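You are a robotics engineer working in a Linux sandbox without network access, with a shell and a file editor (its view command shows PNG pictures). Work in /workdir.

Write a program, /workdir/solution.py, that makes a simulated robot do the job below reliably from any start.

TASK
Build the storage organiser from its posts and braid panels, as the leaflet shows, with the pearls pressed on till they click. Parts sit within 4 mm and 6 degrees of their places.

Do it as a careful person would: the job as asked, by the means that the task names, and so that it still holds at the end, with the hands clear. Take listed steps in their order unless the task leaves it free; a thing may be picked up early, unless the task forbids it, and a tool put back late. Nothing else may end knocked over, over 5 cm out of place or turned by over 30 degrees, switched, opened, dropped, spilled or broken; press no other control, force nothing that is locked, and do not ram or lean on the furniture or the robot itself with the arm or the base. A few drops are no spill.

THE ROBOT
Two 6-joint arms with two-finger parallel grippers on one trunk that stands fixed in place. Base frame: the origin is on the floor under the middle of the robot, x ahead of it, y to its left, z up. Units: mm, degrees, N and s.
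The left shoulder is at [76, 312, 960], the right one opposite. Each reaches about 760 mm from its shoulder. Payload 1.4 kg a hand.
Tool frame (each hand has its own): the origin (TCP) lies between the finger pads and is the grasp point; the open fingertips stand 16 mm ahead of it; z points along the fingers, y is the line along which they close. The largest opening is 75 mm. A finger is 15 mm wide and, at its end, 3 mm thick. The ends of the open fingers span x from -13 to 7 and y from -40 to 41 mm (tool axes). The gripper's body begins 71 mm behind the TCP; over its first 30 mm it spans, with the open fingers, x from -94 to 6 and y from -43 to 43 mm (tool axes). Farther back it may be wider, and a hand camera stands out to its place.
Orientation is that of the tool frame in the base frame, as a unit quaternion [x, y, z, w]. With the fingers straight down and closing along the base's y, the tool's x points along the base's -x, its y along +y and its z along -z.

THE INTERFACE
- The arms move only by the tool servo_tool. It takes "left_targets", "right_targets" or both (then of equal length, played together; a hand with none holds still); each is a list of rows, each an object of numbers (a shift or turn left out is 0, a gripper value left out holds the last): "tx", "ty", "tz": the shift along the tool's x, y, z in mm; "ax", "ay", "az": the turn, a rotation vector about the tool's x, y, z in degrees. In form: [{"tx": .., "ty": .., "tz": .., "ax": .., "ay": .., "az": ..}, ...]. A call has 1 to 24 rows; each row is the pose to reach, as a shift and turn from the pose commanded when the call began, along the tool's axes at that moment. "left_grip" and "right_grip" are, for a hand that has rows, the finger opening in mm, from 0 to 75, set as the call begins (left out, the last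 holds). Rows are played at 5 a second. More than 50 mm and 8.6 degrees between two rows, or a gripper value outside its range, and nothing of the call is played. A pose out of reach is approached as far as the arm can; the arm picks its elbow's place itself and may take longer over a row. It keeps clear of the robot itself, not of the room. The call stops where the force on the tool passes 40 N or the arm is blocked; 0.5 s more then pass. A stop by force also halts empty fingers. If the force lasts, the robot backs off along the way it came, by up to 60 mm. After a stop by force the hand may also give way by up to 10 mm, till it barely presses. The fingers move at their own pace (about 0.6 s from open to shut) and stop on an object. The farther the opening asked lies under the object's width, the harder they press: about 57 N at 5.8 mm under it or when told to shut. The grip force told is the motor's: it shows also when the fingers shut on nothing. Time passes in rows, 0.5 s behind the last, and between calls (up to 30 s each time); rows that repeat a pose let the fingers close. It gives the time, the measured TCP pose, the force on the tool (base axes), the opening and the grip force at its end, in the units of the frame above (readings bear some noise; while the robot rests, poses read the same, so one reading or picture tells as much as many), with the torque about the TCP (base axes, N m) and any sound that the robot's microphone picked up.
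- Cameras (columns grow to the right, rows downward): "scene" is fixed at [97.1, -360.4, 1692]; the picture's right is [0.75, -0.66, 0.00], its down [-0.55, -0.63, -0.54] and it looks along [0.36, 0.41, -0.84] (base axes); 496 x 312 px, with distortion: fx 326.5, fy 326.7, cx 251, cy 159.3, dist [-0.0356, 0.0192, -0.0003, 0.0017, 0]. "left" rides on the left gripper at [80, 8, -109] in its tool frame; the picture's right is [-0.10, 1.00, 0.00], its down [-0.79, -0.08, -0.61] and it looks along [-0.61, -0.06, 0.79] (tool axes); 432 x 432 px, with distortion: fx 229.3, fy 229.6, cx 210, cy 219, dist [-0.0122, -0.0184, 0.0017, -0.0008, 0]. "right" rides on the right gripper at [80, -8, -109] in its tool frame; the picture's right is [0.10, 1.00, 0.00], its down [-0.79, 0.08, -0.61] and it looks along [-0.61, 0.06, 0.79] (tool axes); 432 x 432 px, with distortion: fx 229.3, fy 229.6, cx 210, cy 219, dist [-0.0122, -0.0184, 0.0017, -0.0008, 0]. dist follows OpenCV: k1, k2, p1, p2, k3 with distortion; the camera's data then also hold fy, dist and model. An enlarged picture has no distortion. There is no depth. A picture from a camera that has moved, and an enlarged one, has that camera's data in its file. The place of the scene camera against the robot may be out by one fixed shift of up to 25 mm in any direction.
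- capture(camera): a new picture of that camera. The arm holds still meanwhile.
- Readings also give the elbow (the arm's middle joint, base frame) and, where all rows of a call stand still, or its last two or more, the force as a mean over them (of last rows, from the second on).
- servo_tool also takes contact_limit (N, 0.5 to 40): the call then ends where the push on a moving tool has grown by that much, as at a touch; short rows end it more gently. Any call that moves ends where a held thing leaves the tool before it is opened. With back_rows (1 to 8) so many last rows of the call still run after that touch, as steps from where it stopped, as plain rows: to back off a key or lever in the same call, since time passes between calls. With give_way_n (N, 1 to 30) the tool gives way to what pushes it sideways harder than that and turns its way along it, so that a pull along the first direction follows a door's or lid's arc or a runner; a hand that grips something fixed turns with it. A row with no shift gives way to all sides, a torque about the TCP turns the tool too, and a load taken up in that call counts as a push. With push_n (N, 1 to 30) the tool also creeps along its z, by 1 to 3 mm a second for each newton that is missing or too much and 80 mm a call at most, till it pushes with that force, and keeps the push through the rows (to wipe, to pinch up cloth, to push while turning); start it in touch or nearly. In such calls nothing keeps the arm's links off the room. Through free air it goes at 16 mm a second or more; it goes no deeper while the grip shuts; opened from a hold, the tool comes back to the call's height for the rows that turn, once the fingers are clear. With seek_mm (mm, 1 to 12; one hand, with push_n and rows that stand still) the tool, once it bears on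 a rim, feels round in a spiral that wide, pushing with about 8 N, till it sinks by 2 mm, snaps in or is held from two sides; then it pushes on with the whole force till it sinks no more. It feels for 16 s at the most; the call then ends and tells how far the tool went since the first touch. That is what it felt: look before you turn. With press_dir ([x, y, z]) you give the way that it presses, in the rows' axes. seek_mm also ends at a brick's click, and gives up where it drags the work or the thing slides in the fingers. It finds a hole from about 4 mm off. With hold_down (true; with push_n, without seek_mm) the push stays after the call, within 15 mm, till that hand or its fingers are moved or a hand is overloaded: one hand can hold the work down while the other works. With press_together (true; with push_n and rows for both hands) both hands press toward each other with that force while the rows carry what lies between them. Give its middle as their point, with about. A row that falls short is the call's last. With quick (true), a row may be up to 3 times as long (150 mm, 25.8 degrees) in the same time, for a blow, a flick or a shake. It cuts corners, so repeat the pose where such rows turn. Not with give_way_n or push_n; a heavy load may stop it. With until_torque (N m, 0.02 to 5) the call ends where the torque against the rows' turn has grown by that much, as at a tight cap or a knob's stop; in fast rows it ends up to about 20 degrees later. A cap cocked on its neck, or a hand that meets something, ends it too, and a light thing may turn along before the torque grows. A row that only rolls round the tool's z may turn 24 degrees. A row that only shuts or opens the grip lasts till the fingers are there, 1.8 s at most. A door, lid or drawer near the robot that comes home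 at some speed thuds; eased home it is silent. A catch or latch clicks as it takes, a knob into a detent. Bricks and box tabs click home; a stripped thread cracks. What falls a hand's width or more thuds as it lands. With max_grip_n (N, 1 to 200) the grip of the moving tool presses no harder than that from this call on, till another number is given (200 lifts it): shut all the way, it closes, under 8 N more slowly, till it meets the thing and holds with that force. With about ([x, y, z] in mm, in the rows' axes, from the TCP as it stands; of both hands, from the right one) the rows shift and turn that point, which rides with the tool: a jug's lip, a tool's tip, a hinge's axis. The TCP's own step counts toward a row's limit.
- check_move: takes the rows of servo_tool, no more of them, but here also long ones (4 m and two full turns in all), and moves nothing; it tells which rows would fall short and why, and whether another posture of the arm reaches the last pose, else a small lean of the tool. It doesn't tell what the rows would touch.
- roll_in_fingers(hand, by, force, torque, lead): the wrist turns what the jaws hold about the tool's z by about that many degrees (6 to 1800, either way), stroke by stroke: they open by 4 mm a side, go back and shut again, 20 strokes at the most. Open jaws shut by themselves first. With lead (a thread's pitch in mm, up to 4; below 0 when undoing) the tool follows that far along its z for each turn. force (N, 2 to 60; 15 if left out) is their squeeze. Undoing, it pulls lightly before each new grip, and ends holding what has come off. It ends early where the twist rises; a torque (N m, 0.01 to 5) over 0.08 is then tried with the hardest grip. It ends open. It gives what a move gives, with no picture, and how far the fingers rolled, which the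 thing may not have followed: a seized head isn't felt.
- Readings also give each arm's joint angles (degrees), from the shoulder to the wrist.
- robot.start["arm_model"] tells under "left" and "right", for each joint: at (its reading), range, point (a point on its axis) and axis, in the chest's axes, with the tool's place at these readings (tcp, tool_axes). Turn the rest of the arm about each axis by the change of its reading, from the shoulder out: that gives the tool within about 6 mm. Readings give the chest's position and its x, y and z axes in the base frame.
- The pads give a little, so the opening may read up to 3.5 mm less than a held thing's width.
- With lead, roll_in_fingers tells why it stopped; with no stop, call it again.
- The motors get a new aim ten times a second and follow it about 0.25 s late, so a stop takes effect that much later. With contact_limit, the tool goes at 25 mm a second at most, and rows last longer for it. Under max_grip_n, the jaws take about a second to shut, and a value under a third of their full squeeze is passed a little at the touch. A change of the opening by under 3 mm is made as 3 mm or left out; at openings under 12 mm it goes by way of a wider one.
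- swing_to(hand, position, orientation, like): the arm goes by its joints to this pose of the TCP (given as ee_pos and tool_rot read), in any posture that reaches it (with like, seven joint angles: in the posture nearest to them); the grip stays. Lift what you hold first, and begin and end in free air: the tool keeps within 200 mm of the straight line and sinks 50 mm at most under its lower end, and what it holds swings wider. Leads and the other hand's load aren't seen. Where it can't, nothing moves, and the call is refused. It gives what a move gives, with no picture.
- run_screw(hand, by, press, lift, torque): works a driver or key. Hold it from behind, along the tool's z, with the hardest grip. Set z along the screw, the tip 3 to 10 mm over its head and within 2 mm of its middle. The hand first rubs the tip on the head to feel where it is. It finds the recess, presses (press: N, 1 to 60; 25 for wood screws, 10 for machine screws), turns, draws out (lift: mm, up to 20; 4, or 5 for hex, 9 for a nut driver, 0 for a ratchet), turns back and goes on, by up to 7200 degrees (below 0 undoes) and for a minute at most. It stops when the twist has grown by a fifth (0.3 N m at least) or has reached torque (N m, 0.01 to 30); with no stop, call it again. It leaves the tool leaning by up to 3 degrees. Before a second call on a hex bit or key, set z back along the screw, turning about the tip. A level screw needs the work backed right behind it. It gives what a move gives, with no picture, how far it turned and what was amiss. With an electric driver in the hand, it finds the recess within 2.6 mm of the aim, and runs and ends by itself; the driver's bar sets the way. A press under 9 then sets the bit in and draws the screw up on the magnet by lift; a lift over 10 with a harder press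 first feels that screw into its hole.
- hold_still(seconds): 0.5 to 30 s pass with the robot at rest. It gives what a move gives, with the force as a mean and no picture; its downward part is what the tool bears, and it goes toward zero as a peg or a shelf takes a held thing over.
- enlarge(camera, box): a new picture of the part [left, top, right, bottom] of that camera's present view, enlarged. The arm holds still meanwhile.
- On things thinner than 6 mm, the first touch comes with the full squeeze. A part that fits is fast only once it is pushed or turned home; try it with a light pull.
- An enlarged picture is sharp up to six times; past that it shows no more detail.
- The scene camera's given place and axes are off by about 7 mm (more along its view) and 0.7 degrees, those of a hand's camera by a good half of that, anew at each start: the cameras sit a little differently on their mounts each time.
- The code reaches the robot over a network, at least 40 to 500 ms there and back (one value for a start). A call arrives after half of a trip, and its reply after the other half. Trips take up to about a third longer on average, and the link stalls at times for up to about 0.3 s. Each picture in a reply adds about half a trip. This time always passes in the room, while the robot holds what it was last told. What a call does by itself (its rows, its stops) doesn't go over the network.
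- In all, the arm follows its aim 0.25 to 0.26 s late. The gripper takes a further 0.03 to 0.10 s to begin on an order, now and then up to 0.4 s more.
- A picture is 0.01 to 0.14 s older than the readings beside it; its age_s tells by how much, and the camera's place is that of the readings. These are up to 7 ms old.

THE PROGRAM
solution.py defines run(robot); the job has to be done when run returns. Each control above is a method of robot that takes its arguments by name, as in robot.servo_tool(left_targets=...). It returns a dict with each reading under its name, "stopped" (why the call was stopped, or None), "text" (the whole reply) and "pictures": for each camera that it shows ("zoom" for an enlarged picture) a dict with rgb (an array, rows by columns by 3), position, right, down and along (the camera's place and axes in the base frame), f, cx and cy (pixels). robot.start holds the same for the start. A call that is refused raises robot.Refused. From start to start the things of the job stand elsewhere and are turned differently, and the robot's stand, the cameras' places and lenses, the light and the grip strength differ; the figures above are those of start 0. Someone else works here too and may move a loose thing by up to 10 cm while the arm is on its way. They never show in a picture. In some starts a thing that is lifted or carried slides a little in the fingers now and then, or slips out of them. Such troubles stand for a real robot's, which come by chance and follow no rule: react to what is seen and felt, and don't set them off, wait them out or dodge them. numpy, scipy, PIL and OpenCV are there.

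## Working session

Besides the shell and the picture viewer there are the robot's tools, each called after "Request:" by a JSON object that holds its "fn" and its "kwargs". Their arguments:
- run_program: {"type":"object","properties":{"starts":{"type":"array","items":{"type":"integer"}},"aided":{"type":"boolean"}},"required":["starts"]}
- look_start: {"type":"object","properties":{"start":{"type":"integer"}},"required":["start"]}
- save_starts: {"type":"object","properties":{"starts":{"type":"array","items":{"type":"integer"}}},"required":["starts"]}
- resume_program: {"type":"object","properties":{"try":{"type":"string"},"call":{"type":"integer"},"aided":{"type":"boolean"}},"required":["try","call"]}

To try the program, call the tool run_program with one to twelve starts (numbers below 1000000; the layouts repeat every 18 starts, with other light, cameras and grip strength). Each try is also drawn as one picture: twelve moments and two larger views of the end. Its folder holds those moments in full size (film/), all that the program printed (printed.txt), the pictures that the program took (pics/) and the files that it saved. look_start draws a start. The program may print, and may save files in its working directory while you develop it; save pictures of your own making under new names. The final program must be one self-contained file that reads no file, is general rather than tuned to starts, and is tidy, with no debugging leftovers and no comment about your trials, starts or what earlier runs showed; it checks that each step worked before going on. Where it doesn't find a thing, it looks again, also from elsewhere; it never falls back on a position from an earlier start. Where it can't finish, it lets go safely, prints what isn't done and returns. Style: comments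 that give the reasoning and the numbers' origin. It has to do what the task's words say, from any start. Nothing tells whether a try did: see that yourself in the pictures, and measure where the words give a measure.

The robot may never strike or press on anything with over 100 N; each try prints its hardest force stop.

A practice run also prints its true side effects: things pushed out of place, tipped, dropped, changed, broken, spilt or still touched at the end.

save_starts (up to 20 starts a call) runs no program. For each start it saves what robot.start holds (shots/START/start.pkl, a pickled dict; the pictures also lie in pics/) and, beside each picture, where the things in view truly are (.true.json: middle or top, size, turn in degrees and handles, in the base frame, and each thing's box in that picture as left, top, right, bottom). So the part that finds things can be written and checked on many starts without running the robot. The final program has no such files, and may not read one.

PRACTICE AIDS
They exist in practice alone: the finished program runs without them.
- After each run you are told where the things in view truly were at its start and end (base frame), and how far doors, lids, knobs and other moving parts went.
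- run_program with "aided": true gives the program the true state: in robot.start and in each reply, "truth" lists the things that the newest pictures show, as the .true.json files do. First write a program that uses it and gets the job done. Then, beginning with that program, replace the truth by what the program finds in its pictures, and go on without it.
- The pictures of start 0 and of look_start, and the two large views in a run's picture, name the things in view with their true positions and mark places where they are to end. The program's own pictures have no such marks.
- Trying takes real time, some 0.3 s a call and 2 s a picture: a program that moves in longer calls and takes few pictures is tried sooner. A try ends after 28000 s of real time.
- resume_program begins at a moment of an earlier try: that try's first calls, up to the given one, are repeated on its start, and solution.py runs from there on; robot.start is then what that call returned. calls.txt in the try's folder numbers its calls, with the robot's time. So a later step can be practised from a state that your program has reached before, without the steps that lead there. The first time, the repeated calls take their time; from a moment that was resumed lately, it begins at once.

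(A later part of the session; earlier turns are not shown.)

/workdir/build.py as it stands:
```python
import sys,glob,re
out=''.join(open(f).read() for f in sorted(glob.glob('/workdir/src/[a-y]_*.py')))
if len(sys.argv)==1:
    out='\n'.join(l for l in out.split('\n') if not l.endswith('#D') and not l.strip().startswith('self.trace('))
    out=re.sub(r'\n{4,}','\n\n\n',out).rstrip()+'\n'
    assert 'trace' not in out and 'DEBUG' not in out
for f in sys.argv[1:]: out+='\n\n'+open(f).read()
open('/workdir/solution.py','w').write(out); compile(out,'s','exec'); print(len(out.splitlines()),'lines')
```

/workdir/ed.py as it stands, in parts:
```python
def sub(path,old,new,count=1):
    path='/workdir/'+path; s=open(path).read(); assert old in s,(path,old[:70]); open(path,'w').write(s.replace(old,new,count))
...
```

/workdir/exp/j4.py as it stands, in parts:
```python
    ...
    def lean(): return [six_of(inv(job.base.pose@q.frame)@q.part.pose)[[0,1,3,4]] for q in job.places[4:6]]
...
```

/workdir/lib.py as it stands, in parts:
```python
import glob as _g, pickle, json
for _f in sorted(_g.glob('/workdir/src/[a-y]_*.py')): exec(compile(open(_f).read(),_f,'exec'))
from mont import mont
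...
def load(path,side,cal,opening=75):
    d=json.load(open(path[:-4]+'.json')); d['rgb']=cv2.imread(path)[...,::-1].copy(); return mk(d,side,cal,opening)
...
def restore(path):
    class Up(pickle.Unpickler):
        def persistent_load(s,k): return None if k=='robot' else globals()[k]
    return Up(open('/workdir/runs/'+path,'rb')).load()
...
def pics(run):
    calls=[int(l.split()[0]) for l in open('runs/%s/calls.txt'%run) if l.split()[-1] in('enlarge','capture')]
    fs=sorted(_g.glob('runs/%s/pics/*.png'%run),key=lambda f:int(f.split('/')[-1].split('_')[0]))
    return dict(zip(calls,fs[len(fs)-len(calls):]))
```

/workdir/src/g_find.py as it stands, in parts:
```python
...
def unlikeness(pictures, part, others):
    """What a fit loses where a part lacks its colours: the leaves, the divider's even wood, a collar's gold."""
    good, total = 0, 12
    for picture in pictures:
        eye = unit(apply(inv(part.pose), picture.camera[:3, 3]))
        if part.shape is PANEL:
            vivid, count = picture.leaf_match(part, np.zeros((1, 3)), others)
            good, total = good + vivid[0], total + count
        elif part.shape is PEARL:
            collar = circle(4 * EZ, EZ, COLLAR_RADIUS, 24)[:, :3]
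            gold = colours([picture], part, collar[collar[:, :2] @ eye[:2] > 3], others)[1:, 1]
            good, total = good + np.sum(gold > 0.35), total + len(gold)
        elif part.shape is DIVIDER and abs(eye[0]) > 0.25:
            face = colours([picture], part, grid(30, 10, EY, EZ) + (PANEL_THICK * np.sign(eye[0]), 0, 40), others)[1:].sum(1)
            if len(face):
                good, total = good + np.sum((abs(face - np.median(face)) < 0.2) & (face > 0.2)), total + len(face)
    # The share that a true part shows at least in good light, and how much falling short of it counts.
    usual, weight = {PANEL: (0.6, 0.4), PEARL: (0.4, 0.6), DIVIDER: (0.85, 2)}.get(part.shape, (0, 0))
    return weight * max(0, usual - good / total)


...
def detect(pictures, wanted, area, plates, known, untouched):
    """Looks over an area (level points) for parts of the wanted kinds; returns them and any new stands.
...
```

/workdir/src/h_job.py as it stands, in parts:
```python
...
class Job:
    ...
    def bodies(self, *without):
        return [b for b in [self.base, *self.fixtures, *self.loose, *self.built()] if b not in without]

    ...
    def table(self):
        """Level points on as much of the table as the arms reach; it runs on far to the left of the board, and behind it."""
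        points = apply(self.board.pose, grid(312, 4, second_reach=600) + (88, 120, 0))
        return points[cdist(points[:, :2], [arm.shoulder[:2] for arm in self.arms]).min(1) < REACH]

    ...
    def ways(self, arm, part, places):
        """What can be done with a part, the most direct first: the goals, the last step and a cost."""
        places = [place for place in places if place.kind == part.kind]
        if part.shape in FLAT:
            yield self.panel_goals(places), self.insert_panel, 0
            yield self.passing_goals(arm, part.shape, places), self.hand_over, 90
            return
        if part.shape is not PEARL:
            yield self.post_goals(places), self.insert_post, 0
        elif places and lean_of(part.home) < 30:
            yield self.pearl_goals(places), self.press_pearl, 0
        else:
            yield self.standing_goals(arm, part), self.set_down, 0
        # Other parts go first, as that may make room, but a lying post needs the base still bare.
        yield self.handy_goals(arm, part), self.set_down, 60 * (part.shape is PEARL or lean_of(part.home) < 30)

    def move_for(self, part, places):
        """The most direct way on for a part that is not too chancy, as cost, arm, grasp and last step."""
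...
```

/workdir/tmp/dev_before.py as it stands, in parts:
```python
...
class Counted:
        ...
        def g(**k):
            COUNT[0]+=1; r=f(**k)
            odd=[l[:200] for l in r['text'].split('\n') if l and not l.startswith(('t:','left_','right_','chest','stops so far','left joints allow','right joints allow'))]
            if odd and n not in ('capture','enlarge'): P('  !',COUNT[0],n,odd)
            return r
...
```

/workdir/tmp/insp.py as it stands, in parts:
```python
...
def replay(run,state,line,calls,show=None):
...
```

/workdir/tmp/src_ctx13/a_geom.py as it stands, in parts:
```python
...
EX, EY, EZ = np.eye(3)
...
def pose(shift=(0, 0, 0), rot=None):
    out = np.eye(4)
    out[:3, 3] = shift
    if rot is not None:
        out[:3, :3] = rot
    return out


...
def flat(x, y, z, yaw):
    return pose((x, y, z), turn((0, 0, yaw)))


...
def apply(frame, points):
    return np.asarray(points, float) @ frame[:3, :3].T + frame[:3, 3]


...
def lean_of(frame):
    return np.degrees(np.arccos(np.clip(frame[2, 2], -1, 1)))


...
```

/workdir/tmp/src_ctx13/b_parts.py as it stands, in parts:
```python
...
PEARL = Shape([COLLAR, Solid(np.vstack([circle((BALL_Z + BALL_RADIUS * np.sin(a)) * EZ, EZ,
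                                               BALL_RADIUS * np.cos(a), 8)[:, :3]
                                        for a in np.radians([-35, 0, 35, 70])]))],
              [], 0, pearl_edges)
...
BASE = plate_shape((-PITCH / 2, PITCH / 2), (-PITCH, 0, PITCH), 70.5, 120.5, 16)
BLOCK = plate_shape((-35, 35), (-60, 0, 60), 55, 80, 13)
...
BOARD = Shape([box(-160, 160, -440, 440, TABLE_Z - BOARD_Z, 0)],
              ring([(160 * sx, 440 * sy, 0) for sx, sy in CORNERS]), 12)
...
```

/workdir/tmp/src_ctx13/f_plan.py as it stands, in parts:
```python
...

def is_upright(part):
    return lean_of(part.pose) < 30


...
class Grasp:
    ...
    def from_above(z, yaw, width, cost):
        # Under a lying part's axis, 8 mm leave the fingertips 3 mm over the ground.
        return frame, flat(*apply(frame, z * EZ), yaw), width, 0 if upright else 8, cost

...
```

```bash
cd /workdir; cat > tmp/e1.py <<'E'
import sys; sys.path.insert(0,'/workdir')
from ed import *
sub(F,"    return lean_of(part.pose) < 30\n","    return lean_of(part.pose) < UPRIGHT\n") if False else None
sub(F,"""def is_upright(part):
    return lean_of(part.pose) < 30
""","""def is_upright(part):
    return lean_of(part.pose) < (15 if part.shape is PEARL else 30)
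""")
sub(F,"""    elif part.shape is PEARL:
        holds = [from_above(16""","""    elif part.shape is PEARL and lean_of(frame) < 60:
        # One that is propped on an edge is taken by its ball, across its lean.
        holds = [(frame, flat(*apply(frame, 21 * EZ), along + k), 23, 0, 0) for k in (0, 180)]
        skews = (0, 15)
    elif part.shape is PEARL:
        holds = [from_above(16""")
sub(J,"        elif places and lean_of(part.home) < 30:","        elif places and lean_of(part.home) < 15:")
E
python3 tmp/e1.py; grep -n "def locate" -A22 src/g_find.py src/c_vision.py | head -70
cat > tmp/r3.py <<'E'
import sys,time; sys.path.insert(0,'/workdir')
from lib import *
run='045_start88'; job=restore(run+'/replay.pkl'); PIC=pics(run); spot=np.array([632.,298,757])
P=[]
for c,f in PIC.items():
    if c>90: break
    side=1 if ('left' in f or ('zoom' in f and side==1)) else -1
    p=load(f,side,job.calibration); p.call=c; P.append(p)
plates=[b for b in job.bodies() if b.shape in (BOARD,BASE,BLOCK)]
area=job.table(); area=area[np.abs(area-(spot[0],spot[1],749)).max(1)<60]
r=detect(P,['pearl'],area,plates,job.bodies(job.board),True)[0]
print([(apply(p.pose,p.shape.centre).round(),p.pose[:3,2],int(lean_of(p.pose))) for p in r])
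p=r[0]; job.loose.append(p)
print([(b.kind,b.pose[:3,3].round(),int(lean_of(b.pose))) for b in job.loose if b.shape is PEARL])
t=time.time(); m=job.move_for(p,[]); print(time.time()-t,m[0], m[1].name if len(m)>1 else None, m[3].__name__ if len(m)>1 else None)
if len(m)>1: g=m[2]; print(g.tool,g.width,g.skew,g.goal[1][:3,3])
E
python3 tmp/r3.py
```

```text
src/g_find.py:83:def locate(pictures, part, reach, others=()):
src/g_find.py-84-    """Fits a part that rests on the table, near where it was; returns how well it matches."""
src/g_find.py-85-    start = part.pose
src/g_find.py-86-    middle = apply(start, part.shape.centre)
src/g_find.py-87-    frames = [pose(middle) @ flat(0, 0, 0, yaw) @ pose(-middle) @ start for yaw in (0, -8, 8)]
src/g_find.py-88-    step = reach / 10
src/g_find.py-89-    search(pictures, part, frames, grid(reach, step), step, others)
src/g_find.py-90-    found, middle, best = part.pose, apply(part.pose, part.shape.centre), (-1,)
src/g_find.py-91-    # A picture tells little of the distance, so the fit is begun at several.
src/g_find.py-92-    for nearer in (0, 3, 6, -4, 11, -11):
src/g_find.py-93-        part.pose = shifted(found, nearer * unit(pictures[0].camera[:3, 3] - middle))
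src/g_find.py-94-        fit = Fit(pictures, others).tie(part, [9, 9, 2, 0.4, 0.4, 20], found, axes=inv(found) @ pose(middle)).solve()
src/g_find.py-95-        if fit.support[part][0] - abs(nearer) / 150 > best[0]:
src/g_find.py-96-            best = (fit.support[part][0] - abs(nearer) / 150, fit.support[part], part.pose)
src/g_find.py-97-        if best[0] > 0.9:
src/g_find.py-98-            break
src/g_find.py-99-    part.pose = best[2]
src/g_find.py-100-    return best[1]
src/g_find.py-101-
src/g_find.py-102-
src/g_find.py-103-def end_for_end(pictures, post, others):
src/g_find.py-104-    """A post's body is alike at both ends. Turns the post round if its tenon and stud then fit better, and says so."""
src/g_find.py-105-    trials = [Body(post.shape, frame) for frame in (post.pose, post.pose @ pose(POST_HEIGHT * EZ, turn(180 * EX)))]
--
src/g_find.py:122:def locate_in_stand(pictures, part, reach, others=()):
src/g_find.py-123-    """Seen edge on, a panel is little more than a line, so it is fitted together with its stand."""
src/g_find.py-124-    stand = part.stand
src/g_find.py-125-    part.pose = stand.pose
src/g_find.py-126-    shift = best_shift(pictures, [part, stand], grid(reach, 1, *stand.pose[:3, :2].T, 6), 1, [*others, part])[0]
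src/g_find.py-127-    part.pose = stand.pose = shifted(stand.pose, shift)
src/g_find.py-128-    fit = Fit(pictures, others).tie(stand, [5, 5, 0.7, 0.2, 0.2, 3]).tie(part, [0.7, 1, 0.3, 0.2, 1.5, 0.7], to=stand)
src/g_find.py-129-    return fit.solve((3.5, 2.5, 1.5, 0.9, 0.6)).borne_out([part, stand])
src/g_find.py-130-
src/g_find.py-131-
src/g_find.py-132-def tie_held(fit, arm, hand, slack):
src/g_find.py-133-    """The pads leave a part free to slide and turn in their own plane only."""
src/g_find.py-134-    across = 0.8 * min(slack, 1)
src/g_find.py-135-    sigma = [2.5 * slack, across, 2.5 * slack, across, 2 * slack, across]
src/g_find.py-136-    return fit.tie(arm.held, sigma, arm.grasp, to=hand, axes=inv(arm.grasp))
src/g_find.py-137-
src/g_find.py-138-
src/g_find.py-139-def find_held(arm, pictures, reach, others):
src/g_find.py-140-    """Seeks the held part in the fingers, first within reach (mm); returns whether it had moved much."""
src/g_find.py-141-    part, hand, watched = arm.held, pictures[0].hand, len(pictures) > 1
src/g_find.py-142-    # Its own hand sees a flat part edge on, which tells nothing of a slide.
src/g_find.py-143-    telling = pictures[-1:] if part.shape in FLAT else pictures
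src/g_find.py-144-
[(array([630., 298., 760.]), array([ 0.47, -0.07,  0.88]), 28)]
[('pearl', array([407., 269., 759.]), 87), ('pearl', array([333., 120., 761.]), 87), ('pearl', array([261., 323., 748.]), 88), ('pearl', array([623., 299., 747.]), 28)]
0.1366105079650879 17.549581314145225 left set_down
[[ -0.9    0.15   0.42 632.69]
 [  0.13   0.99  -0.06 297.33]
 [ -0.42   0.    -0.91 765.55]
 [  0.     0.     0.     1.  ]] 23 0 [488.84 454.22 749.  ]
```

```bash
cd /workdir; python3 build.py; python3 tmp/unused.py; cp solution.py tmp/plain_046.py; cp -r src tmp/src_ctx14; nproc; (timeout 200 python3 tmp/fb.py 0 > tmp/fb0.txt 2>&1 & timeout 200 python3 tmp/fb.py 1 > tmp/fb1.txt 2>&1; wait); tail -n 22 tmp/fb0.txt tmp/fb1.txt | cut -c1-220
```

```text
2680 lines
unused def run
long lines []
2
==> tmp/fb0.txt <==
32_start0/find115    red p  7s want in ['T'] out [] true [(0.71, 0.0)] false [(0.32, 0.13), (0.33, 0.1)]
32_start1/find144    red p  7s want in ['T'] out [] true [(0.73, 0.0)] false [(0.38, 0.22), (0.32, 0.16)]
32_start1/find190    divid 70s none in [] out [] true [] false [(0.77, 1.7), (0.76, 1.7)]
32_start3/find116    red p 15s none in [] out [] true [] false [(0.47, 0.24), (0.43, 0.24)]
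32_start14/find115   red p 10s want in ['T'] out [] true [(0.75, 0.0)] false [(0.39, 0.16), (0.37, 0.16)]
33_start0/find116    red p  7s want in ['T'] out [] true [(0.6, 0.0)] false []
33_start0/find206    divid  9s want in ['T'] out [] true [(0.54, 0.0)] false [(0.4, 1.7), (0.19, 0.34)]
33_start0/find244    green  8s want in ['T'] out [] true [(0.71, 0.0)] false [(0.32, 0.24), (0.29, 0.22)]
33_start8/find115    red p  9s want in ['T'] out [] true [(0.64, 0.0)] false [(0.35, 0.12), (0.31, 0.08)]
33_start8/find186    divid 16s want in ['T'] out [] true [(0.48, 0.0)] false [(0.55, 1.7), (0.53, 1.26)]
33_start14/find115   red p  8s want in ['T'] out [] true [(0.71, 0.0)] false [(0.32, 0.24), (0.3, 0.23)]

==> tmp/fb1.txt <==
32_start1/find118    red p 13s none in [] out [] true [] false [(0.45, 0.24), (0.44, 0.24)]
32_start1/find172    divid 122s none in [] out [] true [] false [(0.69, 1.7), (0.69, 1.7)]
32_start1/find207    divid 18s none in [] out [] true [] false [(0.94, 1.7), (0.93, 1.7)]
32_start8/find116    red p  7s want in ['T'] out [] true [(0.67, 0.0)] false [(0.3, 0.1), (0.25, 0.11)]
30_start21/find460   green 11s want in ['T'] out [] true [(0.68, 0.0)] false [(0.38, 0.21), (0.29, 0.18)]
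33_start0/find157    red p  7s want in ['T'] out [] true [(0.63, 0.0)] false [(0.29, 0.1), (0.33, 0.03)]
33_start0/find228    green  8s want in ['T'] out [] true [(0.71, 0.0)] false [(0.26, 0.14), (0.27, 0.13)]
33_start0/find288    green  8s want in ['T'] out [] true [(0.67, 0.0)] false [(0.24, 0.17), (0.25, 0.12)]
```

```bash
cd /workdir; diff tmp/plain_045.py solution.py
```

```text
1106c1106
<     return lean_of(part.pose) < 30
---
>     return lean_of(part.pose) < (15 if part.shape is PEARL else 30)
1166a1167,1170
>     elif part.shape is PEARL and lean_of(frame) < 60:
>         # One that is propped on an edge is taken by its ball, across its lean.
>         holds = [(frame, flat(*apply(frame, 21 * EZ), along + k), 23, 0, 0) for k in (0, 180)]
>         skews = (0, 15)
1459a1464,1468
> def levels(plates, point, reach):
>     """The heights of the ground within reach of a point."""
>     return {ground(plates, point + aside) for aside in grid(reach, 8)}
> 
> 
1536a1546,1547
>     if part.shape is PEARL and 10 < lean_of(part.pose) < 70:
>         sigma[3:5] = 6, 6
1570c1581
<             # A post that has dropped may lie with one end on a plate.
---
>             # A post that has dropped may lie with one end on a plate, and a pearl may be propped on a plate's edge.
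1573c1584,1586
<                     for level in {ground(plates, spot + aside) for aside in grid(8 if lean % 90 == 0 else 50, 8)}]
---
>                     for level in levels(plates, spot, 8 if lean % 90 == 0 else 50)]
>             if shape is PEARL and len(near := levels(plates, spot, 24)) > 1:
>                 ways += [candidates(pictures, shape, lean, spot, min(near)) for lean in (25, 45)]
2147c2160
<                 return self.fitted(arm, place, yaw, watched)
---
>                 return self.check_post(arm, place, yaw, watched)
2151,2152c2164,2165
<     def seated(self, arm, frame, watched, reach):
<         """Whether the held post is seen to stand at frame on the base."""
---
>     def seating(self, arm, frame, watched, reach):
>         """How far the held post is seen to stand from frame on the base: three shifts and three turns."""
2154,2155c2167,2170
<         error = six_of(inv(self.base.pose @ frame) @ arm.held.pose)
<         return np.abs(error[:3]).max() < 3.5 and np.abs(error[3:]).max() < 8
---
>         return np.abs(six_of(inv(self.base.pose @ frame) @ arm.held.pose))
> 
>     def check_post(self, arm, place, yaw, watched):
>         """Looks at a post that has gone down, in doubt with both hands, before letting go of it.
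2157,2159c2172,2175
<     def fitted(self, arm, place, yaw, watched=False):
<         """Lets go of a part that is home, and draws the hand away. A post is looked at first, in doubt by both hands."""
<         part, frame = arm.held, place.frame @ flat(0, 0, 0, yaw)
---
>         Only the hole lets it down to the base's level. If it is down but seems off to one side, then the base has
>         shifted. It is not pulled out again, as a tenon that binds would take the base along.
>         """
>         frame, limits = place.frame @ flat(0, 0, 0, yaw), np.array([3.5, 3.5, 3.5, 8, 8, 8])
2161c2177,2178
<         if place in self.steps[0] and not self.seated(arm, frame, watched, 3):
---
>         error = self.seating(arm, frame, watched, 3)
>         if (error > limits).any():
2163,2167c2180,2195
<                 self.watch(arm, apply(self.base.pose @ frame, 30 * EZ), 0)
<             if not self.seated(arm, frame, True, 7):
<                 raise Trouble("the %s does not sit in its place" % part.kind)
<         self.release(arm)
<         part.pose, place.part = self.base.pose @ frame, part
---
>                 with contextlib.suppress(Trouble):
>                     self.watch(arm, apply(self.base.pose @ frame, 30 * EZ), 0)
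>                     watched = True
>             error = self.seating(arm, frame, watched, 7)
>         if error[2] > TENON_LENGTH / 2 or error[:2].max() > 2 * LUG or error[3:5].max() > POST_LEAN:
>             arm.line(raised(arm, arm.pose, 2 * TENON_LENGTH), 3)
>             raise Trouble("the %s does not sit in its place" % place.kind)
>         self.fitted(arm, place, yaw)
>         if (error > limits).any():
>             self.aim, self.doubt = None, self.base.pose[:3, 3]
>             raise Trouble("the base has shifted")
> 
>     def fitted(self, arm, place, yaw):
>         """Lets go of a part that is home, and draws the hand away."""
>         part = self.release(arm)
>         part.pose, place.part = self.base.pose @ place.frame @ flat(0, 0, 0, yaw), part
2246a2275
>         arm.relax()
2328a2358
>                     arm.relax()
2470c2500
<         elif places and lean_of(part.home) < 30:
---
>         elif places and lean_of(part.home) < 15:
```

```bash
cd /workdir; grep -n "^import\|^from" solution.py; grep -n "def release" -A14 solution.py; sed -n 2135,2200p solution.py; grep -n "^LUG\|^TENON_LENGTH\|^POST_LEAN\| LUG\b.*=\|TENON_LENGTH.*=\|POST_LEAN.*=" solution.py | head; grep -n "self.doubt" solution.py; grep -n "fitted(" solution.py
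```

```text
11:import contextlib
12:import copy
13:import functools
14:import itertools
16:import cv2
17:import numpy as np
18:from scipy.spatial import ConvexHull, cKDTree
19:from scipy.spatial.distance import cdist
20:from scipy.spatial.transform import Rotation
1994:    def release(self, arm, spare=16):
1995-        # Rows are relative, so their small errors add up; the next journey begins with a swing.
1996-        part, arm.held, arm.in_step = arm.held, None, False
1997-        part.pose = arm.pose @ arm.grasp
1998-        arm.fingers(min(75, arm.width + spare))
1999-        return part
2000-
2001-    def landmarks(self):
2002-        return [self.base] + [place.part for place in self.steps[0] if place.part]
2003-
2004-    def base_fit(self, pictures, others, frame, sigma):
2005-        """A fit of the base, which lies at frame within sigma, and of its posts, which have some play."""
2006-        fit = Fit(pictures, others).tie(self.base, sigma, frame)
2007-        for place in self.steps[0]:
2008-            if place.part:
        for attempt in range(4):
            if (steep or attempt) and not watched:
                self.watch(arm, apply(hole(), 10 * EZ), 30)
                watched = True
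            for gap, size, reach in ((7, 220, 7), (4, 70, 2))[attempt == 2:]:
                arm.poise(tool(POST_AIM, 0, POST_LEAN), tip(), gap, 2.5)
                self.inspect(arm, apply(hole(), 8 * EZ), size, reach, watched)
            if np.abs(arm.misses(tool(POST_AIM, 0, POST_LEAN), tip())[0, :2]).max() > 1:
                arm.poise(tool(POST_AIM, 0, POST_LEAN), tip(), 3, 1)
            # The corner dips in without bearing on the rim, where friction would hold it.
            lower(1.9)
            if depth() < 1.2:
                lower(1.9)
            # The soft wrist draws it into the hole's corner, and keeps it there while the post is set upright.
            push = wrist_push(1.5, 1.7)
            arm.play([np.where(WRIST_ONLY, arm.joints + share * push, arm.command) for share in (0.5, 1, 1)])
            lower(4.5)
            if depth() > 1.5:
                push = wrist_push(1, 1.7)
                arm.play([arm.joints_at(tool(0, 4.5 + 2.5 * t, POST_LEAN * (1 - t))) + push
                          for t in (0.15, 0.3, 0.45, 0.6, 0.8, 1, 1)])
            if depth() > 3.5:
                push = wrist_push(0, 4)
                arm.play([arm.joints_at(tool(0, d, 0)) + push for d in (9, 12, 15, 15.5, 15.5)])
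            if depth() > 9.5:
                return self.check_post(arm, place, yaw, watched)
            arm.line(shifted(arm.pose, (12 + depth()) * EZ), 6)
        raise Trouble("the post does not go into its hole")

    def seating(self, arm, frame, watched, reach):
        """How far the held post is seen to stand from frame on the base: three shifts and three turns."""
        self.inspect(arm, apply(self.base.pose @ frame, 30 * EZ), 200, reach, watched, needed=0)
        return np.abs(six_of(inv(self.base.pose @ frame) @ arm.held.pose))

    def check_post(self, arm, place, yaw, watched):
        """Looks at a post that has gone down, in doubt with both hands, before letting go of it.

        Only the hole lets it down to the base's level. If it is down but seems off to one side, then the base has
        shifted. It is not pulled out again, as a tenon that binds would take the base along.
        """
        frame, limits = place.frame @ flat(0, 0, 0, yaw), np.array([3.5, 3.5, 3.5, 8, 8, 8])
        arm.relax()
        error = self.seating(arm, frame, watched, 3)
        if (error > limits).any():
            if not watched:
                with contextlib.suppress(Trouble):
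                    self.watch(arm, apply(self.base.pose @ frame, 30 * EZ), 0)
                    watched = True
            error = self.seating(arm, frame, watched, 7)
        if error[2] > TENON_LENGTH / 2 or error[:2].max() > 2 * LUG or error[3:5].max() > POST_LEAN:
            arm.line(raised(arm, arm.pose, 2 * TENON_LENGTH), 3)
            raise Trouble("the %s does not sit in its place" % place.kind)
        self.fitted(arm, place, yaw)
        if (error > limits).any():
            self.aim, self.doubt = None, self.base.pose[:3, 3]
            raise Trouble("the base has shifted")

    def fitted(self, arm, place, yaw):
        """Lets go of a part that is home, and draws the hand away."""
        part = self.release(arm)
        part.pose, place.part = self.base.pose @ place.frame @ flat(0, 0, 0, yaw), part
        arm.line(backed(arm.pose, APPROACH), 12)

    # ---- panels

    def post_near(self, point):
151:TENON, TENON_LENGTH = 5.8, 12.0  # half width and length of a post's foot
153:CORE, LUG, GROOVE = 6.0, 11.0, 3.9
1714:POST_LEAN, POST_AIM = 13.0, 1.8      # so leaned, a tenon's corner that is aimed this far inside dips 2.3 mm into the hole
1743:        self.doubt = None         # a spot that has to be looked over
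2189:            self.aim, self.doubt = None, self.base.pose[:3, 3]
2440:        self.doubt = spot
2612:                arm.held, self.aim, self.doubt = None, None, apply(arm.pose @ arm.grasp, arm.held.shape.centre)
2616:            self.aim, self.doubt = None, tool[:3, 3]
2617:        if self.doubt is not None:
2618:            self.look_round(self.doubt)
2619:            self.doubt = None
1422:    def fitted(frame):
1428:    best, far = fitted(hand.pose @ arm.grasp), False
1436:        found = max((fitted(frame) for _, frame in trials[:3]), key=lambda result: result[0])
1443:        found = fitted(best[1] @ inv(arm.grasp) @ pose(rot=turn(angle * arm.grasp[:3, 1])) @ arm.grasp)
2187:        self.fitted(arm, place, yaw)
2192:    def fitted(self, arm, place, yaw):
2276:        self.fitted(arm, place, yaw)
2359:                    return self.fitted(arm, place, yaw)
```

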